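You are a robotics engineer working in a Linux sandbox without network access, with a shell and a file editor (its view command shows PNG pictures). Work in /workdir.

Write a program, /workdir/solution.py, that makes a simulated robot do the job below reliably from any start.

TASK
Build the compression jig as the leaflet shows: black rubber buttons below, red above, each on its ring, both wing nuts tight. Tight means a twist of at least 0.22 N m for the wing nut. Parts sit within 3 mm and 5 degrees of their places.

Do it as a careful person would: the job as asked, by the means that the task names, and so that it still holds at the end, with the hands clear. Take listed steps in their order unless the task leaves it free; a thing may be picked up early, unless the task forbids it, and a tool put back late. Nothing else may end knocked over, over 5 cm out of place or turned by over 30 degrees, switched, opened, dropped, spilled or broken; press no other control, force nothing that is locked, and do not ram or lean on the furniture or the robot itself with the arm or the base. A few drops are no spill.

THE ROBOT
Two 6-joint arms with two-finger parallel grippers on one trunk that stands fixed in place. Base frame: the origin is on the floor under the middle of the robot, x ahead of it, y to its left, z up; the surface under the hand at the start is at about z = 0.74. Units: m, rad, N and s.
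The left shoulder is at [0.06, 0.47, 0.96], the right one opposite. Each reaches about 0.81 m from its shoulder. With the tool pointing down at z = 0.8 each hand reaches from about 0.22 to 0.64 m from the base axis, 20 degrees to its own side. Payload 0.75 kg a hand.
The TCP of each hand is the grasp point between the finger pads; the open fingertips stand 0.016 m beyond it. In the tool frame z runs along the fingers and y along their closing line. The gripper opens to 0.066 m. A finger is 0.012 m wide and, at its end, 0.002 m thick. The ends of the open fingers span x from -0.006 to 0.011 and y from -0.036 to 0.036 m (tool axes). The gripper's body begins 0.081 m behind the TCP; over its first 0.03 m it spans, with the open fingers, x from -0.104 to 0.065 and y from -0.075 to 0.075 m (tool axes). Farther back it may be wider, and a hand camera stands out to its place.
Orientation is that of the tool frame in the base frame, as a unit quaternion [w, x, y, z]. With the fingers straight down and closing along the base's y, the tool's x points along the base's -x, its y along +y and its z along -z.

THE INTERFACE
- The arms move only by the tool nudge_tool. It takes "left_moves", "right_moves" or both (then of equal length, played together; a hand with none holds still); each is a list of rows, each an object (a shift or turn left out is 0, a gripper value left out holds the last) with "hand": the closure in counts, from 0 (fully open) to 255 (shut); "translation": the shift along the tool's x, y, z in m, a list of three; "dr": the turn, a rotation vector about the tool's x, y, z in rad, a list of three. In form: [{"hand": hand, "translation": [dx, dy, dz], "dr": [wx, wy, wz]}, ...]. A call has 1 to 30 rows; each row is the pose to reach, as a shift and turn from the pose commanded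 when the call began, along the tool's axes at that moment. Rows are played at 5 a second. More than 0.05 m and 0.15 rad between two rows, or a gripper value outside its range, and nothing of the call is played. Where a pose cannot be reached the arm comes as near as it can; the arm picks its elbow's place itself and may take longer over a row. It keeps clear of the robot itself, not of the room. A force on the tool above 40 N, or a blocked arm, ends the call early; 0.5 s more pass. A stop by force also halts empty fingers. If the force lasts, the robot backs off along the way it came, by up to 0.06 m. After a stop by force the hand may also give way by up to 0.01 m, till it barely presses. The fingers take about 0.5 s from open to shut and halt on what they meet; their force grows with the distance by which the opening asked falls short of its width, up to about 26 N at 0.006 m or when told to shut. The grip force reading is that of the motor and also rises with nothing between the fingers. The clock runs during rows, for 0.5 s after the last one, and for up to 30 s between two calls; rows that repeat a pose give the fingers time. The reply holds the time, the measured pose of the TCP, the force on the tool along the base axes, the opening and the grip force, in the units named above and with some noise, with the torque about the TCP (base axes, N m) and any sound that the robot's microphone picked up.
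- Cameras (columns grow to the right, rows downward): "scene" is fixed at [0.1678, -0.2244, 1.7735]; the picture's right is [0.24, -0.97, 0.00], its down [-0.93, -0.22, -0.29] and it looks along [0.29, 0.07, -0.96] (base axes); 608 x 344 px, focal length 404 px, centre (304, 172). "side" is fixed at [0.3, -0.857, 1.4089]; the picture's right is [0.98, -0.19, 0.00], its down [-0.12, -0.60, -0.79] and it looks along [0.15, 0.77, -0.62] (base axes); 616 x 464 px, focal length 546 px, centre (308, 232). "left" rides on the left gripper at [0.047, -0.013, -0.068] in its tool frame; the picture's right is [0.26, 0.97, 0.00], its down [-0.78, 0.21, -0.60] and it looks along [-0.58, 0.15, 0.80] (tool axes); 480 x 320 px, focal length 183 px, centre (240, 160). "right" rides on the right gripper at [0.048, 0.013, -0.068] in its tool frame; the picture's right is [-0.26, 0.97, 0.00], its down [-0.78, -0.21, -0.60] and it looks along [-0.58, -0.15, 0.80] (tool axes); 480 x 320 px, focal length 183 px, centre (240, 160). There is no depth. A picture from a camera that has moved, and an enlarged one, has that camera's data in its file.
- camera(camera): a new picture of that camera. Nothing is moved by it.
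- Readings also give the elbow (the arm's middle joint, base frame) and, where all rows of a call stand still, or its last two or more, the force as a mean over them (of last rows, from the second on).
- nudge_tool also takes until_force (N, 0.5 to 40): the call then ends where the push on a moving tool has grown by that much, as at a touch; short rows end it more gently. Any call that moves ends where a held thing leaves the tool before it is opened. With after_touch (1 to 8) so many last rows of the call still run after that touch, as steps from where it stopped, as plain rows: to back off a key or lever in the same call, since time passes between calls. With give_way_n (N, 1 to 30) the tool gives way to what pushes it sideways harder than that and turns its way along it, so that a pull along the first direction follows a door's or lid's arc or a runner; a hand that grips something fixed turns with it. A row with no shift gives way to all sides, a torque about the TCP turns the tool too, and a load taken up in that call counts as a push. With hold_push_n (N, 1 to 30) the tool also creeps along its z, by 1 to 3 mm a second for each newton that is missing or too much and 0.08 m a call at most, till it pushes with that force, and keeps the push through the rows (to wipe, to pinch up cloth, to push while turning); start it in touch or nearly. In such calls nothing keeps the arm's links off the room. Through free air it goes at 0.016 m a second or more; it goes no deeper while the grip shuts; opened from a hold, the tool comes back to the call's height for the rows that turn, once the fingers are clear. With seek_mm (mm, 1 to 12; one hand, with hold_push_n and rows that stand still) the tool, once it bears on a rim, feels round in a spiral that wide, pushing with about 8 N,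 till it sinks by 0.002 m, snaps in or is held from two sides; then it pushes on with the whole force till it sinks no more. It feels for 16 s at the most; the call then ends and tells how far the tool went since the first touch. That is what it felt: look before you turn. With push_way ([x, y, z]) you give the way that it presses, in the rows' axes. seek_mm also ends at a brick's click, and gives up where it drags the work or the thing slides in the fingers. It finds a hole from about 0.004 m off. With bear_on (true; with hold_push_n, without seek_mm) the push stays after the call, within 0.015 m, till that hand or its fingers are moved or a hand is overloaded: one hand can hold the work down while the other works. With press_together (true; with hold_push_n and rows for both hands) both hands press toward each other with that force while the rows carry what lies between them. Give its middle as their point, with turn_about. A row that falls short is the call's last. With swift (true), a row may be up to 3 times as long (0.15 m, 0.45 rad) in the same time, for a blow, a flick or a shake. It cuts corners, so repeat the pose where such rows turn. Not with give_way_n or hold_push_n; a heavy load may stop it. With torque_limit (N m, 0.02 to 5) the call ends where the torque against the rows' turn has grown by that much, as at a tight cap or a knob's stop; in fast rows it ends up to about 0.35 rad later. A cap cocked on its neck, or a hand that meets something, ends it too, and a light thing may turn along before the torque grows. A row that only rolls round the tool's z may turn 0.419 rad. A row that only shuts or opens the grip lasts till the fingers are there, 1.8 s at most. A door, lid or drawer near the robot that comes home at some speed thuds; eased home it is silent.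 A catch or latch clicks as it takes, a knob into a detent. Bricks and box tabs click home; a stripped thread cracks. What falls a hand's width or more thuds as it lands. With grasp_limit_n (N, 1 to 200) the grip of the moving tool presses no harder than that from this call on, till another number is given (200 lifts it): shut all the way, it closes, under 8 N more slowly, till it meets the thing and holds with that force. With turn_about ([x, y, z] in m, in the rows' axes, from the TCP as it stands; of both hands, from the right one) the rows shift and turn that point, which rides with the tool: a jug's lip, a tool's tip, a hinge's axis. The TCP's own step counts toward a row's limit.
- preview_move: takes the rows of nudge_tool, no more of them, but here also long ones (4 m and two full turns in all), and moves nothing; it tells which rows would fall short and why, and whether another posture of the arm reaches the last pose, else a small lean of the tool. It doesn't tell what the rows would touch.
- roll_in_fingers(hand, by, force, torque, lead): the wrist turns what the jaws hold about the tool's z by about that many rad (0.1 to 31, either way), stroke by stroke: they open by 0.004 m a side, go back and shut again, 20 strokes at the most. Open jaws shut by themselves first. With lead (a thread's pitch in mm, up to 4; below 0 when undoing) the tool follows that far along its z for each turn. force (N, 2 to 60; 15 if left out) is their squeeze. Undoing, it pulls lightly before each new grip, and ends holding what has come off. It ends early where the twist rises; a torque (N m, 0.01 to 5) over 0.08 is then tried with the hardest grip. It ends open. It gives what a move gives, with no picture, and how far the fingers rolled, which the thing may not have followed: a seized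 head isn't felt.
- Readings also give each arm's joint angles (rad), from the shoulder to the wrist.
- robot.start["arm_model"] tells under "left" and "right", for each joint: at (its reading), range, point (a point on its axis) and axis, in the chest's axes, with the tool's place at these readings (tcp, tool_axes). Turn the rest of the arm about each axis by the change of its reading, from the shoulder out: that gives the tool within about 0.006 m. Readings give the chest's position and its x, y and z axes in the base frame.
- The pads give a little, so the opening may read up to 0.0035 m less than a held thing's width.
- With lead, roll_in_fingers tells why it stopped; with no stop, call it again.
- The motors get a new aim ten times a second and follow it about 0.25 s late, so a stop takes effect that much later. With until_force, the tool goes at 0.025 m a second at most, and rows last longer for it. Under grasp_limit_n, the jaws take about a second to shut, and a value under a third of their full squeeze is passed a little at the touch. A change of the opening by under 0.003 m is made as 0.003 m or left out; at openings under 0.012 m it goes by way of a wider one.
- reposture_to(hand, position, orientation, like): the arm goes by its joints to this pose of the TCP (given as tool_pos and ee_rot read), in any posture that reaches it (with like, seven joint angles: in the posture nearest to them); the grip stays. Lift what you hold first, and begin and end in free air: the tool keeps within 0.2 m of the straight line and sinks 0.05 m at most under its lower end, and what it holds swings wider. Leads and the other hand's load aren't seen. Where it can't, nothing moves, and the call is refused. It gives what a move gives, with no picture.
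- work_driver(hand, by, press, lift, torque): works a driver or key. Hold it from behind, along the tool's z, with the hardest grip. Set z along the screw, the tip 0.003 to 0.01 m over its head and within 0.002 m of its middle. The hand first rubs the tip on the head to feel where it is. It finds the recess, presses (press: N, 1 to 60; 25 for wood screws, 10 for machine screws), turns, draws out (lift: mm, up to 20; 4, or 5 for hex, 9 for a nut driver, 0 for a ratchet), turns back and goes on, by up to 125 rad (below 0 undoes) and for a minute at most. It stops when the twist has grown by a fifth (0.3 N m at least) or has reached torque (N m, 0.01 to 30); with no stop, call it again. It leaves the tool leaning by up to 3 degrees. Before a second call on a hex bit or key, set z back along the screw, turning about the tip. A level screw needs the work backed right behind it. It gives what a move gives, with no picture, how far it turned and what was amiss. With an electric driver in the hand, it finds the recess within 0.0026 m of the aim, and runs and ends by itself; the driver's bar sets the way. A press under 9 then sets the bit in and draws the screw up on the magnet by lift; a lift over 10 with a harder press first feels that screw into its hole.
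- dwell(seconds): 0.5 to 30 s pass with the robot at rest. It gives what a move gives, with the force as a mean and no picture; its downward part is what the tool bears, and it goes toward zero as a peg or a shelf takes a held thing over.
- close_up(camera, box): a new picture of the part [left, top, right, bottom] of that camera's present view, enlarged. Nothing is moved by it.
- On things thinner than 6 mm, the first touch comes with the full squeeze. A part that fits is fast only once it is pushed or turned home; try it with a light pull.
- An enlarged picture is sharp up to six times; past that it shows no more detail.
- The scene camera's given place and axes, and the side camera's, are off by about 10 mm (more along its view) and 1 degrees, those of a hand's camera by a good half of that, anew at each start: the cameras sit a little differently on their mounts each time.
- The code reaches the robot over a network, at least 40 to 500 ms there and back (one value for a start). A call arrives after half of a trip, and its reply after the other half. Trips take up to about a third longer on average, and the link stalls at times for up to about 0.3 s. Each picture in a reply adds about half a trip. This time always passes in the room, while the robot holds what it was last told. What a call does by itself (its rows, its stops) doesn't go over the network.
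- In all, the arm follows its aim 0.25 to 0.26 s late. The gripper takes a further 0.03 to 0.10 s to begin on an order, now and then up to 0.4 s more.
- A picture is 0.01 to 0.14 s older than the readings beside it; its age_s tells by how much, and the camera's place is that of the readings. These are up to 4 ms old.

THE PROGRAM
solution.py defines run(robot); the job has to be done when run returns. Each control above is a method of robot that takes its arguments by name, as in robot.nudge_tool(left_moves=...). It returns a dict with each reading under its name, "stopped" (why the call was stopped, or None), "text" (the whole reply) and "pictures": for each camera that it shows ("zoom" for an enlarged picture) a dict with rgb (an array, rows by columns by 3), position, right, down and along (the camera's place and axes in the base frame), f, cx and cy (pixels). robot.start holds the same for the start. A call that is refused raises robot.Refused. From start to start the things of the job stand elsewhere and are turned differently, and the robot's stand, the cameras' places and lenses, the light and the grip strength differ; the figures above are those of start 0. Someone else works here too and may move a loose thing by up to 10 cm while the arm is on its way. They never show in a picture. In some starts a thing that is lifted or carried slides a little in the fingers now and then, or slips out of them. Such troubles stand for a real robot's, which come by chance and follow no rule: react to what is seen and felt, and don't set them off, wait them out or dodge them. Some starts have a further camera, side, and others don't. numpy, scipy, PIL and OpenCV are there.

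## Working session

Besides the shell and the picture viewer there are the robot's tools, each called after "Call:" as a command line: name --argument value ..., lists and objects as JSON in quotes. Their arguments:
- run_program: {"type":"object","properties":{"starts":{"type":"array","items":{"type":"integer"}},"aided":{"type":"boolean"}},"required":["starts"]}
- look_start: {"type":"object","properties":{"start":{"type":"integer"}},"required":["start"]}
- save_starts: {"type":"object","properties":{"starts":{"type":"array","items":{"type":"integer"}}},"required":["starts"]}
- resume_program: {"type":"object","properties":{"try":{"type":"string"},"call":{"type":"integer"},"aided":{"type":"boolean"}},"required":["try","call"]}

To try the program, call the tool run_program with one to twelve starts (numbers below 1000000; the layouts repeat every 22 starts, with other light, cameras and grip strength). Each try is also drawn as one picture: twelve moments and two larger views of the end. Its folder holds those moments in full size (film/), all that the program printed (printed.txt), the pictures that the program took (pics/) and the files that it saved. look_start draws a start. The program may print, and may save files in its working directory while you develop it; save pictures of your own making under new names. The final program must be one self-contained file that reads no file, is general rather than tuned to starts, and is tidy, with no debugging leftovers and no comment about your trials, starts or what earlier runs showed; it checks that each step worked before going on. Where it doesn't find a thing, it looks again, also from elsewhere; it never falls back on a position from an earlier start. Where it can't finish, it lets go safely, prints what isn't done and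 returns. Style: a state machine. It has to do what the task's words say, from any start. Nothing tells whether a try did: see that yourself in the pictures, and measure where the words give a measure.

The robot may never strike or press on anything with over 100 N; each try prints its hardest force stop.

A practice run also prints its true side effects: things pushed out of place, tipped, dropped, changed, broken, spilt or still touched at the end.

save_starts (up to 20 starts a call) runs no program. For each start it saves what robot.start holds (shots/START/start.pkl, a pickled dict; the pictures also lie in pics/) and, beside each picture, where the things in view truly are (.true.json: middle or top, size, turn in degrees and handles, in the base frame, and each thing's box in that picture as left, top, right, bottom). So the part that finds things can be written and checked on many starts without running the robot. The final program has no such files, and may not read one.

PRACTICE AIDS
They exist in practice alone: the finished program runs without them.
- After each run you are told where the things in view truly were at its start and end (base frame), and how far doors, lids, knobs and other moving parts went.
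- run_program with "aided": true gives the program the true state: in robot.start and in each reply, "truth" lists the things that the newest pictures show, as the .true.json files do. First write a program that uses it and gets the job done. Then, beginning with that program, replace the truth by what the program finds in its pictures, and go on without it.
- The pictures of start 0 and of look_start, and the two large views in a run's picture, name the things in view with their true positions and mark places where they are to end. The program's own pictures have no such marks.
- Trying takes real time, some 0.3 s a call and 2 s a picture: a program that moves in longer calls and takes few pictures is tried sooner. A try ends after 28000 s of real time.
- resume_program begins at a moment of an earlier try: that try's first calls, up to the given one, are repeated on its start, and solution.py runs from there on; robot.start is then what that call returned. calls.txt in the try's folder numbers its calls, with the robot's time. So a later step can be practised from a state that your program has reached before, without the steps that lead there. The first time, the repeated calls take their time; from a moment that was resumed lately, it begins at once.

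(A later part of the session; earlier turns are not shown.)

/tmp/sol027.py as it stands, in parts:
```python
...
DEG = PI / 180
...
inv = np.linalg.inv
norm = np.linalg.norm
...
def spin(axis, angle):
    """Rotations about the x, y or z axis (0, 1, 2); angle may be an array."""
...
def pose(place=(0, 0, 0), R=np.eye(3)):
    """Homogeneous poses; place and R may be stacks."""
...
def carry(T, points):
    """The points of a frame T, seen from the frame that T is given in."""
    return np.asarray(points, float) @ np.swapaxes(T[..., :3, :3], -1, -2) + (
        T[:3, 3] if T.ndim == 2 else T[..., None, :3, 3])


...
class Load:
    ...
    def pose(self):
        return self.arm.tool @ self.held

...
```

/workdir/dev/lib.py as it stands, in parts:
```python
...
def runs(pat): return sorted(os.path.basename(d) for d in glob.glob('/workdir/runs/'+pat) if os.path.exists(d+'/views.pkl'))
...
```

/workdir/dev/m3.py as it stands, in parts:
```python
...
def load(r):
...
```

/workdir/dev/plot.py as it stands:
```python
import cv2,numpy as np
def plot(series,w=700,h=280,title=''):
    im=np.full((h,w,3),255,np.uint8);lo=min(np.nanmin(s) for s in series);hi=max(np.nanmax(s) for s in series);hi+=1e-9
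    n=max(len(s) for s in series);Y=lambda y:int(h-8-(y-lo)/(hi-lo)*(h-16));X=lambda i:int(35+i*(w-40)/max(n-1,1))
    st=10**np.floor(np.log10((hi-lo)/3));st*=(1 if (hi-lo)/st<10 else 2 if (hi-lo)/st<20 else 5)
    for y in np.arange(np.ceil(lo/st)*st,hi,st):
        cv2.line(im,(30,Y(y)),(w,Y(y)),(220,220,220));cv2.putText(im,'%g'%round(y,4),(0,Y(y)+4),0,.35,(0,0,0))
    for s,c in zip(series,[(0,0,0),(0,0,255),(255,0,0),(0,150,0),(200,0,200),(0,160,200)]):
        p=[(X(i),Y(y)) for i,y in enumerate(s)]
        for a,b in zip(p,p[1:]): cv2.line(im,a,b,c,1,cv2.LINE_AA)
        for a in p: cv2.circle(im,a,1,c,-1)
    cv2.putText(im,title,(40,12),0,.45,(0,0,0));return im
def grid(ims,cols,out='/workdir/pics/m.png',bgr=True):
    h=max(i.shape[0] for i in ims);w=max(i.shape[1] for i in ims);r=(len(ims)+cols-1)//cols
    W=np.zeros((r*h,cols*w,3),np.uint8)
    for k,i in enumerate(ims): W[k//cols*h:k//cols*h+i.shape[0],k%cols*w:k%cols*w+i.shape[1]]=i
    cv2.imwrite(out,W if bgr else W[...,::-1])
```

```bash
cd /workdir && cat src/70_sight.py | sed -n '/^class Load/,$p'; cat dev/trace.py | sed -n '1,66p'
```

```text
class Load:
    """A part in a hand; held is its pose in the tool's frame."""

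    def __init__(self, arm, grip, thing):
        self.arm, self.grip, self.kind, self.shape = arm, grip, thing.kind, thing.shape
        self.held = grip.settled(inv(arm.tool) @ thing.pose)

    @property
    def pose(self):
        return self.arm.tool @ self.held

    @property
    def foot(self):
        """The middle of the part's underside, in the tool's frame."""
        heights = self.shape.corners[:, 2]
        return carry(self.held, UP * (heights.min() if self.pose[2, 2] > 0 else heights.max()))

    def points(self):
        low, high = self.shape.corners.min(0), self.shape.corners.max(0)
        grid = np.meshgrid(np.linspace(low[0], high[0], 15), np.linspace(low[1], high[1], 5), [low[2], high[2]])
        return carry(self.held, np.stack(grid, -1).reshape(-1, 3) if self.kind == "plate" else self.shape.corners)

    def is_held(self):
        return -5.5 * MM < self.arm.width - self.grip.width < 3.5 * MM

    def sight(self, nearby=None):
        """Sees how the part lies between the fingers, where it may have slid or swung."""
        if not self.is_held():
            raise Setback(f"the {self.kind} is not in the fingers as it should be")
        view = self.arm.look(self.held[:3, 3], self.shape.radius + 7 * MM, pose())
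        swings = (0, -4, 4, -9, 9) if self.kind == "plate" else (0, -12, 12, -25, 25)
        guesses = [twisted(self.held, np.r_[0, 0, 0, 0, swing * DEG, 0]) for swing in swings]
        if self.kind == "nut":
            guesses = [T @ pose(R=R) for T in guesses for R in spin(2, np.array([0, -15, 15]) * DEG)]
        spread = [3 * MM, 0.5 * MM, 2 * MM] + ([0.2] * 3 if self.kind == "nut" else [0.06, 0.3, 0.06])
        others = [(nearby.shape, inv(self.arm.tool) @ nearby.pose)] if nearby else []
        fit = best_fit(view, self.shape, guesses, 6 * MM, spread, others, self.held, (12, 8, 5, 3, 2, 2), tries=5)
        if fit.trust > 0.45:
            self.held = fit.pose
        return fit.trust > 0.45


class Seating:
    """The fine moves that bring a load to a seat of the base, as that hand has just seen it."""

    def __init__(self, load, base, seat, planned):
        self.load, self.arm, self.base, self.seat, self.planned = load, load.arm, base, seat, planned
        self.offset = np.zeros(3)

    def tool(self, height):
        """The tool pose near the planned one that holds the part upright, so high over its seat."""
        part = levelled(inv(self.base) @ self.planned @ self.load.held)
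        if self.seat.kind == "plate":
            part = twisted(part, np.r_[0, 0, 0, 0, 0, -wrap(yaw_of(part), PI)])
        return self.base @ pose(self.seat.place + self.offset + UP * height, part[:3, :3]) @ inv(self.load.held)

    def miss(self):
        """Where the part is, relative to its seat."""
        return carry(inv(self.base), self.load.pose[:3, 3]) - self.seat.place

    def overreach(self):
        """How far the fingertips stand out below the part."""
        tool = self.tool(0)
        lowest = carry(tool, finger_points(self.arm.width))[:, 2].min()
        return max(carry(tool, self.load.foot)[2] - lowest, 0)

    def set_on_ring(self):
        arm, load = self.arm, self.load
        arm.move(self.tool(self.overreach() + 6 * MM), pace=0.01)
        load.sight(Thing("base", self.base))
        for _ in range(3):
            rest = self.overreach()
            arm.settle(self.tool(rest + 4.5 * MM), load.foot, within=1.0 * MM, height=3 * MM, tries=3)
            arm.nudge(self.tool(rest + 0.5 * MM), load.foot, SHORT_REACH, pace=0.003, free=False)
            arm.settle(self.tool(rest + 0.5 * MM), load.foot, within=0.5 * MM, height=1.5 * MM, tries=3, free=False)
            load.sight(Thing("base", self.base))
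            if norm(self.miss()[:2]) < 1.1 * MM and self.miss()[2] < rest + 2.5 * MM:
                return
        if norm(self.miss()[:2]) > 2 * MM or self.miss()[2] > rest + 4 * MM:
            raise Setback(f"the {load.kind} button does not go to its ring")

    def is_on(self, top):
        """Whether the stud is well inside the part's hole, or both studs if it is a plate."""
        if self.miss()[2] > top - 3.2 * MM:
            return False
        self.load.sight(Thing("base", self.base))
        span = STUD_X * MM if self.load.kind == "plate" else 5 * MM
        return self.miss()[2] + span * np.sin(lean_of(inv(self.base) @ self.load.pose)) < top - 3.2 * MM

    @staticmethod
    def likeliest(failures):
        """Where the stud most likely is, from where it was seen, given the places at which the part did not sink."""
        spots = np.mgrid[-4:4.1:0.5, -4:4.1:0.5].reshape(2, -1).T * MM
        odds = np.exp(-(norm(spots, axis=1) / (2.5 * MM)) ** 2)
        for failure in failures:
            odds *= 1 - 0.8 * np.exp(-(norm(spots - failure, axis=1) / (1.4 * MM)) ** 2)
        return spots[odds.argmax()]

    def stir(self, goal, radius, twist):
        """Moves the part in a small circle while it bears on the stud."""
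        angles, hub = np.arange(10) * PI / 4, pose(carry(goal, self.load.foot))
        rounds = pose(radius * spin(2, angles)[..., 0], spin(2, twist * np.sin(1.6 * angles)))
        tools = np.vstack([hub @ rounds @ inv(hub) @ goal, [goal]])
        self.arm.go(self.arm.limited(self.arm.chain.inverse(tools)), pace=radius, free=False)

    def slip_on(self, top):
        """Bears the part lightly on the stud's top, at one likely place after another, till it sinks."""
        arm, load = self.arm, self.load
        heavy, failures, drift = load.kind == "plate", [], np.zeros(2)
        for attempt in range(6):
            self.offset[:2] = self.likeliest(failures) - drift
            arm.move(self.tool(top + 7 * MM), pace=0.01)
            if not load.sight(Thing("base", self.base)):
                raise Setback(f"the {load.kind} is not to be seen in the fingers")
            arm.settle(self.tool(top + 4 * MM), load.foot, within=(1.0 if heavy else 0.6) * MM, height=2.5 * MM, tries=4)
            goal = self.tool(top - (9 if heavy else 6) * MM)
            arm.nudge(goal, load.foot, SHORT_REACH, pace=0.0025, free=False)
            if self.is_on(top):
                return
            failures.append(self.miss()[:2])
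            drift += (np.clip(failures[-1] - self.offset[:2], -2 * MM, 2 * MM) - drift) / (attempt + 1.5)
            for radius in () if load.kind == "nut" else (2.5 * MM, 4 * MM):
                self.stir(goal, radius, heavy * (-1) ** attempt * radius / 0.12)
                if self.is_on(top):
                    return
        raise Setback(f"the {load.kind} does not go onto the stud")

    def slide_down(self, rest):
        arm, load = self.arm, self.load
        rest += self.overreach()
        self.offset = self.miss() * [0.5, 0.5, 0]
        for _ in range(4):
            arm.move(self.tool(rest - 1.5 * MM), pace=0.005, free=False)
            if self.miss()[2] < rest + 3 * MM and load.kind != "plate":
                return
            load.sight()
            if self.miss()[2] < rest + 3 * MM and lean_of(inv(self.base) @ load.pose) < 3 * DEG:
                return
            arm.move(self.tool(self.miss()[2] + 2 * MM), pace=0.003, free=False)
        raise Setback(f"the {load.kind} sticks on its way down")


# ================= dev trace =================
import pickle, time, traceback
np.set_printoptions(precision=1, suppress=True, linewidth=200)
KIND = dict(brass='spacer', thick='washer', red='red', black='black', wing='nut', pressure='plate', compression='base')
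G = dict(t=0.0, calls=0, truth=[], n=0, builder=None)
class Tap:
    def __init__(s, r): s.r = r; s.Refused = r.Refused; s.start = r.start
    def __getattr__(s, name):
        f = getattr(s.r, name)
        def g(**k):
            out = f(**k); G['calls'] += 1; G['t'] = out.get('time', G['t'])
            for h in ('left', 'right'):
                if h + '_moves' in k or k.get('hand') == h:
                    r = lambda n, m=1, d=2: (np.array(out[h + '_' + n]) * m).round(d).tolist()
                    print(G['calls'], '%.1f' % G['t'], h[0], len(k.get(h + '_moves', [])), 'p', r('tool_pos', 1e3, 1), 'F', r('wrist_force'), 'T', r('wrist_torque'), 'w', r('grip_width', 1e3), 'q', r('joint angles', 1, 3), (out['stopped'] or '')[:90], file=FULL, flush=True)
            if out.get('pictures'): G['truth'] = out.get('truth') or []
            if out.get('stopped'): say('  STOP', name, out['stopped'])
            if 'sound' in out.get('text', '').lower() or 'thud' in out.get('text', ''): say('  SOUND', [l for l in out['text'].split('\n') if 'ound' in l or 'thud' in l])
            if 'short' in out.get('text', ''): say('  SHORT', [l[:200] for l in out['text'].split('\n') if 'short' in l])
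            return out
        return g
LOG, FULL = open('trace.txt', 'a'), open('full.txt', 'a')
def say(*a): print('%4.0f #%d' % (G['t'], G['calls']), *a, file=LOG, flush=True)
def err(kind, T):
    c = [t for t in G['truth'] if KIND.get(t['name'].split()[0]) == kind]
    if not c: return ''
    t = min(c, key=lambda t: norm(T[:3, 3] - t['centre'])); e = (T[:3, 3] - t['centre']) * 1e3
    if kind == 'base': return 'err%s yaw%.1f' % (e[:2], wrap(yaw_of(T) / DEG - t['yaw'], 90))
    return 'err%s tilt%.0f/%.0f' % (e, lean_of(T) / DEG, min(t['tilt'], 180 - t['tilt'])) if norm(e) < 40 else 'notruth'
def shot(name, v, items, others=()):
    im = v.rgb.copy(); G['n'] += 1
    for (shape, T), c in zip(items, [(255, 0, 0), (0, 200, 0), (0, 0, 255)] * 9):
        for u in v.outline(shape, T, others, gap=6)[1]: im[int(u[1] + .5):int(u[1] + 2.5), int(u[0] + .5):int(u[0] + 2.5)] = c
    cv2.imwrite('s%04d_%s.jpg' % (G['calls'], name), im[..., ::-1])
    VIEWS.append((G['calls'], name, v.camera, v.f, v.centre, [(T) for _, T in items], G['truth'], [(name_of(s), T) for s, T in others], v.blockers[0][1], LAST['width'], LAST.get('base')))
VIEWS = []
def name_of(shape): return ([k for k, s in SHAPES.items() if s is shape] + ['x'])[0]
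def wrapf(owner, name, after=None, before=None):
    f = owner[name] if isinstance(owner, dict) else getattr(owner, name)
    def g(*a, **k):
        if before: before(*a, **k)
        out = f(*a, **k)
        if after: after(out, *a, **k)
        return out
    g.__name__ = name
    owner.__setitem__(name, g) if isinstance(owner, dict) else setattr(owner, name, g)
LAST = {}
def _look(v, arm, *a, **k): LAST['width'] = arm.width; LAST['view'] = v; LAST['fits'] = []
wrapf(Arm, 'look', _look)
def _fit(out, self, sights, *a, **k):
    self.others = sights[0][2]
    if sights[0][1] is not SHAPES['stud']: LAST.setdefault('fits', []).append(self)
wrapf(Fit, '__init__', _fit)
def best(T=None):
    F = [f for f in LAST['fits'] if T is None or np.allclose(f.pose[:3, :3], T[:3, :3])] or LAST['fits']
    return max(F, key=lambda f: f.trust) if F else None
def seen(tag, kind, T=None, extra=''):
    f = best(T)
    if f is None: say('  ', tag, kind, 'NO FIT'); shot(tag + '_' + kind, LAST['view'], []); return
    shot(tag + '_' + kind, LAST['view'], [(SHAPES[kind], f.pose)], f.others)
    say('  ', tag, kind, 'trust%.2f' % f.trust, extra or '%s %s' % (f.pose[:3, 3] * 1e3, err(kind, f.pose)))
def guarded(owner, name, report):
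    f = getattr(owner, name)
    def g(*a, **k):
```

```bash
cd /workdir && cat dev/lib.py | head -40; cat > dev/drift.py <<'P'
exec(open('/workdir/dev/lib.py').read())
import pickle
for run in runs(sys.argv[1]):
    print(run); last={}
    for v in pickle.load(open('/workdir/runs/%s/views.pkl'%run,'rb')):
        tr=v[6]; b=[t for t in tr if t['name'].startswith('compression')]
        if not b: continue
        B=pose(b[0]['centre'],spin(2,b[0]['yaw']*DEG))
        for t in tr:
            if 'button' not in t['name']: continue
            p=carry(inv(B),np.array(t['centre']))*1e3
            if abs(p[1])>8 or abs(p[0])>46 or p[2]<-22 or p[2]>2: continue
            k=round(p[0]/36); key=(t['name'][:3],k); o=np.array([p[0]-36*k,p[1]])
            if key not in last or norm(o-last[key][-1][2])>float(sys.argv[2]): last.setdefault(key,[]).append((v[0],v[1][:9],o))
    for key,l in last.items(): print('  ',key,' '.join('#%d %s[%.1f %.1f]'%(c,n,*o) for c,n,o in l))
P
python dev/drift.py '027_start9' 0.9;  python dev/drift.py '027_start17' 0.9; python - <<'P'
import pickle
v=pickle.load(open('/workdir/runs/027_start9/views.pkl','rb'))[50]; print(v[6][0])
P
```

```text
import glob,sys,pickle
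sys.path.insert(0,'/workdir/dev')
for _f in sorted(glob.glob('/workdir/src/*.py')): exec(compile(open(_f).read(),_f,'exec'))
from plot import plot,grid
np.set_printoptions(precision=2,suppress=True,linewidth=170)
def mkview(v): return View(dict(rgb=v[0],f=v[2],cx=v[3][0]+.5,cy=v[3][1]+.5),v[1])
def draw(v,items,s=1.5,others=(),text=None,crop=None):
    im=cv2.resize(v.rgb,None,fx=s,fy=s,interpolation=cv2.INTER_CUBIC).copy()
    for (shape,T),c in zip(items,[(255,0,0),(0,200,0),(0,0,255),(255,0,255)]*9):
        for u in v.outline(shape,T,others,gap=4)[1]: cv2.circle(im,tuple(int(x) for x in (u+.5)*s),1,c,-1)
    if text: cv2.putText(im,text,(4,14),0,.5,(255,0,255),1)
    return im
import json,os
from PIL import Image
class Rec: pass
def load_views(run, pick=lambda name: True):
    out=[]; pics=[(f,json.load(open(f))) for f in sorted(glob.glob(f'/workdir/runs/{run}/pics/*_zoom.json'),key=lambda f:int(os.path.basename(f).split('_')[0]))]; k=0
    for call,name,cam,f,centre,Ts,truth,others,tool,width,base in pickle.load(open(f'/workdir/runs/{run}/views.pkl','rb')):
        j=k
        while j<len(pics) and not(abs(pics[j][1]['f']-f)<.06 and abs(pics[j][1]['cx']-.5-centre[0])<.06 and abs(pics[j][1]['cy']-.5-centre[1])<.06): j+=1
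        if j==len(pics): continue
        k=j+1
        if not pick(name) or not Ts: continue
        r=Rec(); r.call,r.name,r.T,r.truth,r.tool,r.width,r.base,r.run=call,name,Ts[0],truth,tool,width,base,run; r.kind=name.split('_')[1]
        r.others=[(SHAPES[n],T) for n,T in others]
        r.view=View(dict(rgb=np.array(Image.open(pics[j][0][:-4]+'png').convert('RGB')),f=f,cx=centre[0]+.5,cy=centre[1]+.5),cam,[(finger_shapes(width)[1],tool)])
        out.append(r)
    return out
def runs(pat): return sorted(os.path.basename(d) for d in glob.glob('/workdir/runs/'+pat) if os.path.exists(d+'/views.pkl'))
def load_snap(run,call):
    import io
    fs=[f for f in sorted(glob.glob(f'/workdir/runs/{run}/snap*.pkl')) if int(f[-8:-4])<=call]
    class U(pickle.Unpickler):
        def persistent_load(s,p): return SHAPES[p[1]] if p[0]=='shape' else GRIPS[p[1]][p[2]] if p[0]=='grip' else globals()[p[1]]
    return U(open(fs[-1],'rb')).load()
KIND=dict(brass='spacer',thick='washer',red='red',black='black',wing='nut',pressure='plate',compression='base')
def true_of(r,kind,p):
    c=[t for t in r.truth if KIND.get(t['name'].split()[0])==kind]
    return min(c,key=lambda t:norm(p-t['centre'])) if c else None
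027_start9
   ('bla', 1) #144 held_blac[0.1 -2.3] #147 held_blac[-0.4 -0.1] #723 nut_nut[-0.6 -1.5] #734 nut_nut[0.2 -0.9] #778 nut_nut[-0.6 -1.5] #798 nut_nut[-0.4 0.5] #809 nut_nut[0.2 -0.3] #925 base_base[0.1 -1.2] #1036 roll[-0.7 -1.9] #1060 roll[0.1 -0.6] #1110 roll[-0.6 -1.4]
   ('bla', 0) #170 held_blac[-0.0 0.0] #269 held_plat[0.6 -0.8] #654 nut_nut[-0.0 0.0] #723 nut_nut[0.6 -0.8] #798 nut_nut[0.0 0.0] #809 nut_nut[0.6 -0.8] #820 nut_nut[0.0 0.0] #831 nut_nut[0.6 -0.8] #841 nut_nut[0.0 0.0] #850 nut_nut[0.7 -0.8] #878 nut_nut[-0.0 0.0] #900 base_base[0.7 -0.7] #1060 roll[0.0 0.0] #1108 roll[0.7 -0.7] #1112 roll[0.0 0.0] #1145 roll[0.7 -0.7]
   ('bla', -1) #198 held_blac[-1.2 -1.1] #212 held_blac[-2.0 -1.7] #237 held_blac[-0.8 1.7] #242 held_blac[-1.0 0.3] #723 nut_nut[-0.4 -0.5] #734 nut_nut[0.4 0.1] #768 nut_nut[-0.2 0.9] #778 nut_nut[-1.0 0.3] #900 base_base[-0.1 -0.2] #978 roll[-0.9 -0.9]
   ('red', 1) #368 held_red[0.2 -0.9] #413 held_red[-0.4 -0.1] #723 nut_nut[0.2 -0.9] #734 nut_nut[1.0 -0.3] #778 nut_nut[0.2 -0.9] #798 nut_nut[-0.4 0.5] #809 nut_nut[0.2 -0.3] #850 nut_nut[-0.5 0.4] #860 nut_nut[0.1 -0.4] #1060 roll[0.1 0.9] #1108 roll[0.8 0.0] #1110 roll[-0.6 -0.0]
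   ('red', 0) #391 held_red[-0.0 0.0] #734 nut_nut[0.8 0.6] #778 nut_nut[0.0 0.0] #820 nut_nut[0.8 0.6] #831 nut_nut[0.0 0.0] #869 nut_nut[0.7 0.7] #900 base_base[-0.0 -0.0] #1058 roll[0.7 0.7] #1065 base_base[0.0 1.4] #1084 roll[0.7 0.7] #1110 roll[0.0 0.0] #1119 base_base[0.7 0.7] #1133 roll[0.0 1.4] #1135 roll[0.7 0.7]
   ('red', -1) #446 base_base[1.8 -0.1] #734 nut_nut[2.6 0.5] #778 nut_nut[1.8 -0.1] #925 base_base[2.0 -1.0] #976 roll[1.3 -0.3] #980 roll[2.0 0.4] #1084 roll[2.8 1.3]
027_start17
   ('bla', 1) #167 held_blac[0.9 0.9] #176 base_base[-0.1 0.7] #913 nut_nut[0.1 -0.3] #923 nut_nut[-0.1 0.7] #945 nut_nut[-1.1 1.1] #1025 base_base[-0.8 0.1] #1038 roll[0.1 0.4] #1111 roll[-0.6 -0.2]
   ('bla', 0) #192 held_blac[1.7 1.5] #198 held_blac[0.2 -1.0] #270 held_plat[0.0 0.0] #272 held_plat[0.2 -1.0] #893 nut_nut[0.0 0.0] #913 nut_nut[0.2 -1.0] #1000 base_base[-0.0 0.0] #1025 base_base[0.3 -1.0] #1079 roll[-0.0 -0.0] #1089 roll[0.3 -1.0] #1111 roll[-0.7 -1.2] #1113 roll[0.3 -1.0] #1117 roll[-0.7 -1.2] #1125 roll[0.3 -1.0]
   ('bla', -1) #233 held_blac[0.6 1.5] #238 held_blac[1.6 1.7] #270 held_plat[1.3 2.7] #272 held_plat[1.6 1.7] #763 base_base[0.6 1.5] #776 nut_nut[1.6 1.7] #913 nut_nut[1.8 0.7] #923 nut_nut[1.6 1.7] #945 nut_nut[0.6 0.9] #956 nut_nut[0.3 1.8] #1025 base_base[1.5 1.1] #1075 roll[1.3 2.1] #1127 roll[1.2 0.9] #1149 roll[0.9 1.8] #1179 roll[1.9 1.5]
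   ('red', 1) #351 held_red[0.1 -0.3] #355 base_base[0.4 -1.2] #380 base_base[-0.6 -1.5] #421 held_red[1.1 -0.0] #550 base_base[0.1 -0.3] #743 nut_nut[0.4 -1.2] #785 nut_nut[0.1 -0.3] #871 base_base[1.1 -0.0] #913 nut_nut[1.3 -1.0] #945 nut_nut[0.4 -0.6] #1111 roll[-0.3 -1.2] #1153 roll[0.7 -0.3]
   ('red', 0) #398 held_red[0.0 0.0] #402 base_base[0.2 -1.0] #743 nut_nut[-0.7 -1.2] #871 base_base[0.2 -1.0] #913 nut_nut[0.5 -1.9] #923 nut_nut[0.2 -1.0] #945 nut_nut[-0.7 -1.2] #1079 roll[0.3 -1.0] #1087 roll[-0.7 -1.2] #1177 roll[-0.3 -2.2] #1179 roll[0.3 -1.0]
   ('red', -1) #457 held_red[0.8 0.5] #461 base_base[1.6 1.7] #516 held_wash[1.8 0.7] #743 nut_nut[0.8 0.5] #871 base_base[1.8 0.7] #913 nut_nut[2.0 -0.2] #923 nut_nut[1.8 0.7] #945 nut_nut[0.8 -0.1] #956 nut_nut[0.6 0.9] #1025 base_base[0.8 -0.1] #1079 roll[1.5 1.1] #1111 roll[0.6 0.2] #1149 roll[1.5 -0.1] #1153 roll[1.2 0.9] #1177 roll[1.5 -0.7] #1179 roll[1.2 0.3]
{'name': 'compression jig base', 'centre': [0.413, -0.035, 0.79], 'size': [0.19, 0.07, 0.077], 'yaw': 142.0, 'tilt': 0, 'foot_top_z': [0.752, 0.829]}
```

```bash
cd /workdir && cat src/40_parts.py; sed -n '1,/^class Site/p' src/60_plan.py
```

```text
# ---------------------------------------------------------------- the parts (sizes in mm)

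TABLE, BOARD_TOP = 0.740, 0.752
BASE_TOP = BOARD_TOP + 12 * MM
STUD_X, STUD_TOP, RING_X = 70, 65, 36
STUDS, RINGS = (-STUD_X, STUD_X), (-RING_X, 0, RING_X)
THREAD_PITCH = 1.25 * MM
WING = np.array([[6, -8.7], [14.7, -6], [20, 1], [18.9, 8.5], [12.3, 8.5], [6.2, -1]])
BOARD_HALF = np.array([160, 350]) * MM
BEAM_FRONT = 0.195


def wing(side):
    return Block(*[np.c_[side * WING[:, 0], [y] * 6, WING[:, 1]] for y in (-1.85, 1.85)])


SHAPES = {
    "base": Shape([Block.box(189, 69.5, -11.9, 0)] + [Drum(3.95, 0, STUD_TOP - 1.1, x) for x in STUDS],
                  [((x, 0, 0), 15.6, 1) for x in RINGS] + [((x, 0, STUD_TOP), 3, 0) for x in STUDS]),
    "stud": Shape([Drum(3.95, -12, -1.1)], [((0, 0, 0), 3, 0)]),
    "plate": Shape([Block.box(169.3, 49.5, -4, 4)],
                   [((x, 0, 4), 15.6, 1) for x in RINGS] + [((x, 0, 4), 4.7, 0) for x in STUDS]),
    "spacer": Shape([Drum(10.9, -4.8, 4.8, bore=4.9)]),
    "washer": Shape([Drum(11.5, -2, 2, bore=4.4)]),
    "black": Shape([Drum(14.4, -6, 6)]),
    "red": Shape([Drum(14.4, -6, 6)]),
    "nut": Shape([Drum(8, -10, 0, bore=4.4), wing(1), wing(-1)]),
    "board": Shape([Block.box(*2 * BOARD_HALF / MM, -12, 0)]),
    "risers": Shape([Block.box(160, 44, -10, 0)]),
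    "peg": Shape([Drum(9, -8, 0)]),
    "leaflet": Shape([Block.box(140 - x, 440, 0, 2.3 * x + 9, middle=70 + x / 2) for x in range(0, 124, 4)]),
    "beam": Shape([Block.box(2 * BEAM_FRONT / MM, 1220, 0, 850)])}
BOARD_RIM = Shape([], lines=SHAPES["board"].solids[0].lines[4:8])
STANDS = {"plate": "risers", "washer": "peg"}

# The leaflet's steps: the part, where along the base it goes, and how high its underside then is.
LAYERS = (("spacer", STUDS, 0), ("black", RINGS, 0), ("plate", (0,), 12.5),
          ("spacer", STUDS, 20.5), ("red", RINGS, 20.5), ("plate", (0,), 33),
          ("washer", STUDS, 41), ("nut", STUDS, 45))
BUTTONS = ("black", "red")


class Thing:
    """Something on the bench, or, with its pose given in the base's frame, a seat of the jig."""

    def __init__(self, kind, T):
        self.kind, self.shape, self.pose = kind, SHAPES[kind], T

    @property
    def place(self):
        return self.pose[:3, 3]

    @property
    def corners(self):
        return carry(self.pose, self.shape.corners)


def laid(kind, R, place, level):
    """The pose with the orientation R in which a part touches a level surface at this place."""
    return pose([place[0], place[1], level - (SHAPES[kind].corners @ R[2]).min()], R)


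def leaflet_seats():
    return [Thing(kind, laid(kind, np.eye(3), (x * MM, 0), level * MM)) for kind, row, level in LAYERS for x in row]


class Relief:
    """Height maps of some things, a millimetre to the cell: a fine one, and a coarse one with wide margins."""

    CORNER, SIZE = np.array([-0.1, -0.9]), np.array([1200, 1800])

    def __init__(self, things):
        self.fine, self.coarse = np.full((2, *self.SIZE), TABLE, np.float32)
        solids = [carry(thing.pose, solid.corners) for thing in things for solid in thing.shape.solids]
        for corners in sorted(solids, key=lambda corners: corners[:, 2].max()):
            hull = cv2.convexHull(self.cells(corners)[:, ::-1].astype(np.int32))
            for heights, margin in ((self.fine, 1), (self.coarse, 8)):
                cv2.fillConvexPoly(heights, hull, corners[:, 2].max())
                cv2.polylines(heights, [hull], True, corners[:, 2].max(), 2 * margin)

    def cells(self, points):
        return np.clip(((points[..., :2] - self.CORNER) / MM + 0.5).astype(int), 0, self.SIZE - 1)

    def under(self, points, coarse=False):
        cells = self.cells(points)
        return (self.coarse if coarse else self.fine)[cells[..., 0], cells[..., 1]].astype(float)

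    def clearance(self, points, coarse=False):
        return (points[..., 2] - self.under(points, coarse)).min(-1)


# ---------------------------------------------------------------- planning how to hold and move a part

LEAN_STEP = 5 * DEG
LEANS = np.arange(-11, 8) * LEAN_STEP
REGRASP_COST = 3.0


def finger_points(opening):
    """Points on the lower parts of both fingers, in the tool's frame."""
    return np.array([(x, side * (opening / MM / 2 + y), 15.05 - back)
                     for back in (0, 3, 7, 12, 18, 26, 36, 48, 62)
                     for x in np.linspace(-1.6 - 0.363 * back, 8.4 + 0.191 * back, 3)
                     for y in (0.44 + 0.1 * back, 2 + 0.462 * back) for side in (1, -1)]) * MM


def body_points(side):
    """Points on the gripper's body, its camera and the wrist, in the tool's frame."""
    across = np.linspace(-75, 75, 11)
    body = [(x, y, -81) for x in np.linspace(-104, 65, 12) for y in across]
    rear = [(x, y, z) for x, z in ((-118, -111), (-118, -140), (65, -111)) for y in across]
    lens = NOMINAL_MOUNT[side][:3, 3] + np.array([4.5, 0, -6]) * MM
    camera = lens + 12 * MM * np.vstack([UP, unit(headings(60)[..., 0] + UP), headings(90)[..., 0]])
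    return np.vstack([np.array(body + rear) * MM, camera, circle(-0.2 * UP, 0.045, 1)[::2, :3]])


class Grip:
    """A way to hold a kind of part (lengths in mm, angles in degrees).

    The fingers close along the part's direction `closing`, or across its axis if that is None, and always level.
    Their tips go `sink` below the part's point `at`, or up to `give` less where something is in the way.
    They must not point along `shun`, where they would reach across the rest of the part.
    The part may be let go up to `tip` degrees off a pose of rest, and then drops into it.
    A grip that `rights` its part takes it lying on its side, and puts it down nearly upright.
    """

    def __init__(self, width, force, sink, give, tip, closing=None, reference=2, at=(0, 0, 0), shun=(0, 0, 0), slant=8,
                 play=4.5, gap=0.8, press=0.0, middle=3.4, corner=4.5, two_faced=True, seats=True, rights=False, cost=0.0):
        self.width, self.opening = width * MM, min(width + 2 * play, 62) * MM
        self.sink, self.give, self.gap, self.at = sink * MM, give * MM, gap * MM, np.array(at) * MM
        self.force, self.tip, self.slant, self.shun = force, tip * DEG, slant * DEG, np.array(shun, float)
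        self.closing, self.reference, self.middle, self.corner = closing, reference, middle * MM, corner * MM
        self.period, self.seats, self.rights, self.cost = PI if two_faced else 2 * PI, seats, rights, cost
        self.fingers, self.press = finger_points(self.opening), press * MM

    def angle(self, held):
        """How far the part is pitched in the fingers; held is its pose in the tool's frame."""
        return wrap(np.arctan2(held[..., 0, self.reference], -held[..., 2, self.reference]), self.period)

    def settled(self, held):
        """The pose in the tool's frame to which the shutting fingers bring a part."""
        if self.closing is None:
            now, then = held[:3, 2], unit(held[:3, 2] * [1, 0, 1])
        else:
            now = unit(held[:3, :3] @ self.closing)
            then = np.array([0, np.sign(now[1]), 0])
        turned = rot_exp(np.cross(now, then)) @ held[:3, :3]
        return pose(carry(held, self.at) * [1, 0, 1] - turned @ self.at, turned)

    def candidates(self, poses, leans):
        """Tool poses for a part at each of these poses, and the number of the pose that each is for."""
        if self.closing is None:
            axes = poses[:, :3, 2]
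            downhill = np.where(lean_of(poses) > self.slant / 2, np.arctan2(axes[:, 1], axes[:, 0]), 0)
            yaws = downhill[:, None] + np.arange(24) * 15 * DEG
            fitting = abs(spin(2, yaws)[..., 1] @ axes[:, :, None])[..., 0] < np.sin(self.slant)
        else:
            axes = poses[:, :3, :3] @ self.closing
            yaws = np.arctan2(axes[:, 1], axes[:, 0])[:, None] + [PI / 2, -PI / 2]
            fitting = np.repeat(abs(axes[:, 2:]) < np.sin(self.slant), 2, axis=1)
        which = np.repeat(np.nonzero(fitting)[0], len(leans))
        leans, yaws = (grid.ravel() for grid in np.meshgrid(leans, yaws[fitting]))
        R = spin(2, yaws) @ spin(1, leans) @ DOWN
        along = self.middle - self.corner * np.clip(np.sin(leans) / 0.45, -1, 1)
        contact = np.stack([along, 0 * along, 0 * along + FINGERTIP[2]], -1)
        corner_drop = 5 * MM * abs(np.sin(leans)) + (along - FINGERTIP[0]) * np.sin(leans)
        places = carry(poses[which], self.at[None])[:, 0] - (R @ contact[..., None])[..., 0]
        allowed = (poses[which, :3, :3] @ self.shun * R[..., 2]).sum(1) < 0.2
        return pose(places + UP * (corner_drop - self.sink)[:, None], R)[allowed], which[allowed]

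    def rightings(self, shape):
        """For each pitch in the fingers: its angle, the cost, and the tool's pose relative to the upright part.

        The part is tilted, just enough for the hand to clear the board, and drops upright when it is let go.
        """
        helds = inv(self.candidates(pose(R=LYING[None]), LEANS)[0]) @ pose(R=LYING)
        tilts = np.arange(0, 36, 3) * DEG
        parts = pose(R=rot_exp((tilts[:, None, None] * headings(10)[..., 0]).reshape(-1, 3)))
        floor = shape.corners[:, 2].min()
        parts[:, 2, 3] = floor - carry(parts, shape.corners)[..., 2].min(1)
        body, found = np.vstack([body_points("left"), body_points("right")]), []
        for held in helds:
            tools = parts @ inv(held)
            room, drop = (carry(tools, points)[..., 2].min(1) - floor for points in (body, self.fingers))
            cost = (lean_of(parts) / (20 * DEG)) ** 2 + np.maximum(4 - room / (4 * MM), 0) + np.maximum(2 - drop / MM, 0)
            if cost.min() < 5:
                found.append((self.angle(held), cost.min(), tools[cost.argmin()]))
        return map(np.array, zip(*found))

    def rate(self, arm, tools, relief, lift):
        """The cost of each tool pose, infinite if it is out of reach or blocked, and the poses raised clear."""
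        cost, tools = np.full(len(tools), np.inf), tools.copy()
        q, high = arm.chain.inverse(tools), arm.chain.inverse(shifted(tools, UP * lift))
        good = arm.reaches(q, 0.08) & arm.reaches(high, 0.04) & (abs(q[:, 5] - high[:, 5]) < 1)
        q, fingers = q[good], carry(tools[good], self.fingers)
        rise = np.maximum(self.gap - relief.clearance(fingers), 0)
        crowded = np.clip(self.gap - rise - relief.clearance(fingers, coarse=True), 0, 5 * MM)
        room = rise + relief.clearance(carry(tools[good], body_points(arm.side)), coarse=True)
        bend = np.minimum(q[:, 2], high[good, 2]) - ELBOW_BEND
        cost[good] = np.where(
            (rise <= self.give) & (room > 4 * MM),
            self.cost + (lean_of(tools[good]) / (30 * DEG)) ** 2 + rise / min(self.give, 3 * MM) * (self.sink > 0) + crowded / (8 * MM)
            + np.maximum(1.5 - room / (12 * MM), 0) + 2.5 * np.maximum(0.55 - bend, 0)
            + 0.3 * q[:, 3] ** 2 + 0.04 * q[:, 5] ** 2 + 2 * np.maximum(abs(q[:, 5]) - 2.5, 0)
            + 15 * np.maximum(q[:, 1] - JOINT_HIGH[1] + 0.12, 0), np.inf)
        tools[good, 2, 3] += rise
        return cost, tools


BUTTON_GRIP = Grip(29, 14, sink=5.3, give=4.3, tip=50)
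GRIPS = {
    "black": [BUTTON_GRIP], "red": [BUTTON_GRIP],
    "spacer": [Grip(22, 18, sink=3.8, give=4.5, tip=50, play=4)],
    "washer": [Grip(23, 18, sink=2.2, give=1.8, tip=15, play=4)],
    "plate": [Grip(50, 200, sink=6.5, give=4, tip=0, closing=(0, 1, 0), two_faced=False)],
    "nut": [Grip(16, 15, sink=2, give=1.5, tip=10, closing=(0, 1, 0), at=(0, 0, -5), middle=0.8, play=6,
                 two_faced=False),
            Grip(40, 6, sink=8.5, give=5, tip=5, closing=(1, 0, 0), at=(0, 0, 2), slant=22, gap=-0.5, press=3,
                 two_faced=False, seats=False, rights=True, cost=4.0),
            *[Grip(11.5, 15, sink=6, give=5, tip=5, closing=(0.82, 0, -0.57 * s), at=(15 * s, 0, 3),
                   shun=(0.57 * s, 0, 0.82), slant=23, play=3.5, press=1.7, corner=2.5,
                   two_faced=False, seats=False, rights=True)
              for s in (1, -1)],
            Grip(11, 15, sink=1.5, give=2, tip=20, closing=(0, 0, 1), reference=0, at=(0, 0, -5), slant=15, play=4,
                 two_faced=False, seats=False, cost=1.0)]}
TABLE_SIZE = 2, max(map(len, GRIPS.values())), round(2 * PI / LEAN_STEP)
STUD_GRIP = Grip(8, 200, sink=0, give=45, tip=0, play=9, gap=9, corner=0)


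class Holds:
    """All the workable ways for the arms to hold a part at some poses; arrays with one entry for each way."""

    def __init__(self, arms, kind, poses, relief, lift=45 * MM, seating=False, righting=False):
        columns = []
        for number, grip in enumerate(GRIPS[kind]):
            if seating and not grip.seats:
                continue
            if not grip.seats:
                usable = np.flatnonzero(poses[:, 2, 2] < 0.9)
                tools, which = grip.candidates(poses[usable], LEANS)
                which = usable[which]
            else:
                tools, which = grip.candidates(poses, np.zeros(1) if seating and kind == "nut" else LEANS)
            angles = grip.angle(np.swapaxes(tools[:, :3, :3], 1, 2) @ poses[which, :3, :3])
            ways = [(tools, which, angles, 0.0)]
            if righting and grip.rights:
                upright = np.flatnonzero(poses[:, 2, 2] > 0.9)
                for angle, cost, tool in zip(*grip.rightings(SHAPES[kind])):
                    ways.append((poses[upright] @ tool, upright, np.full(len(upright), angle),
                                 cost - 0.8 * (lean_of(tool) / (30 * DEG)) ** 2))
            for tools, which, angles, extra in ways:
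                for index, arm in enumerate(arms):
                    cost, raised = grip.rate(arm, tools, relief, lift)
                    rows = (cost + extra, raised, which, angles, np.full(len(cost), index), np.full(len(cost), number))
                    columns.append([row[np.isfinite(cost)] for row in rows])
        self.cost, self.tools, self.which, self.angle, self.arm, self.grip = map(np.concatenate, zip(*columns))
        self.key = self.arm, self.grip, np.round(self.angle / LEAN_STEP).astype(int)

    def table(self, extra=0.0):
        """The least cost for each arm, grip and pitch in the fingers."""
        least = np.full(TABLE_SIZE, np.inf)
        np.minimum.at(least, self.key, self.cost + extra)
        return least


def tipping_cost(angle, grip):
    return np.where(abs(angle) < grip.tip + 0.6 * LEAN_STEP, (angle / (25 * DEG)) ** 2, np.inf)


class Route:
    """How to get one kind of part to a goal: at once, or by way of rests on the board where it is gripped anew.

    With no goal, any rest will do.
    """

    def __init__(self, arms, bench, kind, goal, chance, keep_out=(), ignore=()):
        self.arms, self.bench, self.kind, self.goal, self.chance = arms, bench, kind, goal, chance
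        self.grips, relief = GRIPS[kind], bench.relief(without=ignore if len(ignore) == 1 else ())
        self.poses = self.rest_poses(Relief(bench.furniture() + [bench.base] + bench.loose + list(keep_out)))
        self.rests = Holds(arms, kind, self.poses, relief, righting=True)
        self.to_go = np.full(TABLE_SIZE, np.inf)
        self.value = 2.0 * (lean_of(self.poses) > 1)
        if goal is None:
            self.to_go = self.by_rest()
            return
        goals = goal[None] @ pose(R=headings(15, 180) if kind == "nut" else np.eye(3)[None])
        lift = 45 * MM if kind in BUTTONS else BASE_TOP + (STUD_TOP + 25) * MM - goal[2, 3]
        self.ends = Holds(arms, kind, goals, relief, lift, seating=True)
        self.to_go = self.ends.table()
        for _ in range(3):
            self.value = np.full(len(self.poses), np.inf)
            np.minimum.at(self.value, self.rests.which, self.rests.cost + self.to_go[self.rests.key])
            self.to_go = np.minimum(self.to_go, self.by_rest())

    def rest_poses(self, relief):
        """Poses of rest on free spots all over the board."""
        room = cv2.distanceTransform((abs(relief.fine - BOARD_TOP) < MM).astype(np.uint8), cv2.DIST_L2, 5) * MM
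        free = np.argwhere(room[::4, ::4] > min(SHAPES[self.kind].radius + 14 * MM, 70 * MM)) * 4
        spots = list(free[self.chance.integers(len(free), size=1)]) if len(free) else []
        apart = np.full(len(free), np.inf)
        while 0 < len(spots) < 30:
            apart = np.minimum(apart, norm(free - spots[-1], axis=1))
            spots.append(free[apart.argmax()])
        turns = {"nut": [*headings(30), *headings(30) @ LYING], "plate": headings(30, 180)}
        poses = np.array([laid(self.kind, R, spot * MM + Relief.CORNER, BOARD_TOP)
                          for spot in spots for R in turns.get(self.kind, [np.eye(3)])]).reshape(-1, 4, 4)
        if self.kind == "plate":
            rim = BOARD_RIM.outline(UP, 40 * MM)[:, [1, 0, 2]] * [0.09, 0.03, 0] / [*BOARD_HALF[::-1], 1]
            poses = poses[(abs(relief.under(carry(poses, rim), coarse=True) - BOARD_TOP) < MM).all(1)]
        return poses

    def by_rest(self):
        """The cost to go for a part in the hand that is first put down."""
        table = self.rests.table(REGRASP_COST + self.value[self.rests.which])
        for number, grip in enumerate(self.grips):
            table[:, number] = np.min([np.roll(table[:, number], k, -1) + tipping_cost(k * LEAN_STEP, grip)
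                                       for k in range(-10, 11)], axis=0)
        return table

    def turning_cost(self, holds):
        """Prefers holds that leave each hand turned much as it is."""
        now = np.array([arm.tool for arm in self.arms])[holds.arm]
        return 0.04 * norm(now[:, :3, :3] - holds.tools[:, :3, :3], axis=(1, 2))

    def pick(self, thing, failed=(), ready=None):
        """The cost, arm, grip and tool pose of the best way to pick a thing up.

        Ways that failed are avoided, and those near the pose of an arm that stands ready are preferred.
        """
        holds = Holds(self.arms, self.kind, thing.pose[None], self.bench.relief(without=[thing]))
        cost = holds.cost + self.to_go[holds.key] + self.turning_cost(holds)
        if ready:
            near = norm(holds.tools[:, :3, :3] - ready.tool[:3, :3], axis=(1, 2)) < 0.5
            cost -= 0.7 * near * (holds.arm == self.arms.index(ready))
        for tool in failed:
            cost += 1.5 * (norm(holds.tools - tool, axis=(1, 2)) < 0.5) * (norm(thing.place - tool[:3, 3]) < 0.04)
        if not np.isfinite(cost).any():
            return np.inf, None, None, None
        best = cost.argmin()
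        return cost[best], self.arms[holds.arm[best]], self.grips[holds.grip[best]], holds.tools[best]

    def put(self, arm, grip, held):
        """The tool pose in which to let go of a held part, and its pose of rest, or None if that is the goal."""
        choices = []
        for holds in [self.rests] + ([] if self.goal is None else [self.ends]):
            off = wrap(holds.angle - grip.angle(held), grip.period)
            if holds is self.rests:
                cost = (holds.cost + REGRASP_COST + self.value[holds.which].clip(None, 50)
                        + np.minimum(tipping_cost(off, grip), 20 + abs(off) / DEG))
            else:
                cost = holds.cost + np.where(abs(off) < 9 * DEG, (off / (4 * DEG)) ** 2, np.inf)
            cost[(holds.arm != self.arms.index(arm)) | (holds.grip != self.grips.index(grip))] = np.inf
            if np.isfinite(cost).any():
                best = (cost + self.turning_cost(holds)).argmin()
                rest = self.poses[holds.which[best]] if holds is self.rests else None
                choices.append((cost[best], len(choices), holds.tools[best], rest))
        if not choices:
            raise Setback(f"there is nowhere to put the {self.kind} as it is held")
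        return min(choices)[2:]


# ---------------------------------------------------------------- planning where to slide the base

def state_of(base):
    return np.array([base[0, 3], base[1, 3], yaw_of(base)])


def base_at(states):
    return pose(np.concatenate([states[..., :2], np.full_like(states[..., :1], BASE_TOP)], -1), spin(2, states[..., 2]))


def direction(angle):
    return np.stack([np.cos(angle), np.sin(angle)], -1)


def dragged(states, ends, shifts, trail):
    """States (x, y, yaw) of the base after one stud (end 1 or -1) is drawn straight; it follows like a trailer."""
    ahead = states[..., 2] + PI * (ends < 0)
    hitch = states[..., :2] + STUD_X * MM * direction(ahead) + shifts
    off = wrap(ahead - np.arctan2(shifts[..., 1], shifts[..., 0]))
    turn = 2 * np.arctan(np.tan(off / 2) * np.exp(-norm(shifts, axis=-1) / trail)) - off
    return np.concatenate([hitch - STUD_X * MM * direction(ahead + turn), (states[..., 2] + turn)[..., None]], -1)


class Site:
```

```bash
cd /workdir && grep -n "loose\|!!\|take\|shut" runs/027_start18/trace.txt | cut -c1-140 | tail -22; echo;  grep -n "loose\|!!\|take\|shut" runs/027_start2/trace.txt | cut -c1-140 | tail -22
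```

```text
186: 488 #301 !! SETBACK no way is found to pick up the spacer
192: 507 #313    loose spacer trust0.83 [509.8 152.3 762.1] notruth
193: 507 #313 !! SETBACK no way is found to pick up the spacer
199: 526 #325 !! SETBACK the spacer is not where it was
200: 526 #325    loose spacer trust0.49 [547.8 339.2 752.7] err[ 2.8 21.2  2.7] tilt87/44
206: 546 #337 !! SETBACK the spacer is not where it was
207: 546 #337    loose spacer trust0.54 [ 590.2 -193.1  764.2] notruth
213: 566 #349    loose spacer trust0.82 [511.  242.5 762. ] notruth
214: 566 #349 !! SETBACK no way is found to pick up the spacer
220: 586 #361    loose spacer trust0.84 [509.8 152.7 762. ] notruth
221: 586 #361 !! SETBACK no way is found to pick up the spacer
227: 605 #373    loose spacer trust0.59 [557.5 321.  762.6] err[12.5  3.  12.6] tilt83/44
228: 609 #375    loose spacer trust0.56 [560.2 332.2 750.1] err[15.2 14.2  0.1] tilt89/44
229: 609 #375 !! SETBACK no way is found to pick up the spacer
235: 628 #387    loose spacer trust0.59 [550.8 319.7 765.4] err[ 5.8  1.7 15.4] tilt84/44
236: 631 #389    loose spacer trust0.62 [563.8 315.2 766.4] err[18.8 -2.8 16.4] tilt85/44
237: 636 #391    loose spacer trust0.71 [566.3 321.9 761.9] err[21.3  3.9 11.9] tilt90/44
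238: 639 #393    loose spacer trust0.67 [560.3 337.2 752.2] err[15.3 19.2  2.2] tilt88/44
239: 643 #395    loose spacer trust0.61 [543.2 328.2 769.1] err[-1.8 10.2 19.1] tilt78/44
240: 643 #395 !! SETBACK no way is found to pick up the spacer
246: 662 #407 !! SETBACK the spacer is not where it was
247: 662 #407    loose spacer trust0.51 [531.9 314.3 766.4] err[-13.1  -3.7  16.4] tilt83/44

264: 651 #398    loose spacer trust0.61 [ 583.7 -403.7  764.7] notruth
265: 654 #400    loose spacer trust0.57 [ 598.8 -396.4  765.6] notruth
266: 657 #402    loose spacer trust0.56 [ 598.  -400.5  766.7] notruth
267: 657 #402    take spacer right grip 0 lean35 q [ 0.3  0.7  1.7 -0.9  0.5 -1.6]
270: 665 #408    shut w11.2 miss [1.  0.4 0.9]
271: 665 #408 !! SETBACK the fingers have missed the spacer
277: 684 #420    loose spacer trust0.73 [ 595.7 -405.4  768.4] notruth
278: 688 #422    loose spacer trust0.64 [ 599.2 -398.6  766.4] notruth
279: 691 #424 !! SETBACK the spacer is not where it was
280: 691 #424    loose spacer trust0.49 [ 597.2 -397.6  759.8] notruth
290: 718 #440    shut w7.7 miss [-5.7  5.5 -0.6]
294: 730 #447    loose spacer trust0.62 [ 624.4 -344.1  764.8] notruth
295: 734 #449 !! SETBACK the spacer is not where it was
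296: 734 #449    loose spacer trust0.48 [ 620.4 -343.   761.1] notruth
302: 754 #461    loose spacer trust0.59 [ 615.6 -335.3  759.4] notruth
303: 754 #461 !! SETBACK no way is found to pick up the spacer
308: 762 #471 !! SETBACK no way is found to slide the base within reach
314: 795 #480    loose spacer trust0.62 [ 674.4 -102.4  743.9] err[ 8.4 12.6 -1.1] tilt1/0
315: 795 #480 !! SETBACK no way is found to pick up the spacer
321: 815 #492 !! SETBACK the spacer is not where it was
322: 815 #492    loose spacer trust0.53 [ 594.8 -403.4  757. ] notruth
327: 822 #502 !! SETBACK no way is found to slide the base within reach
```

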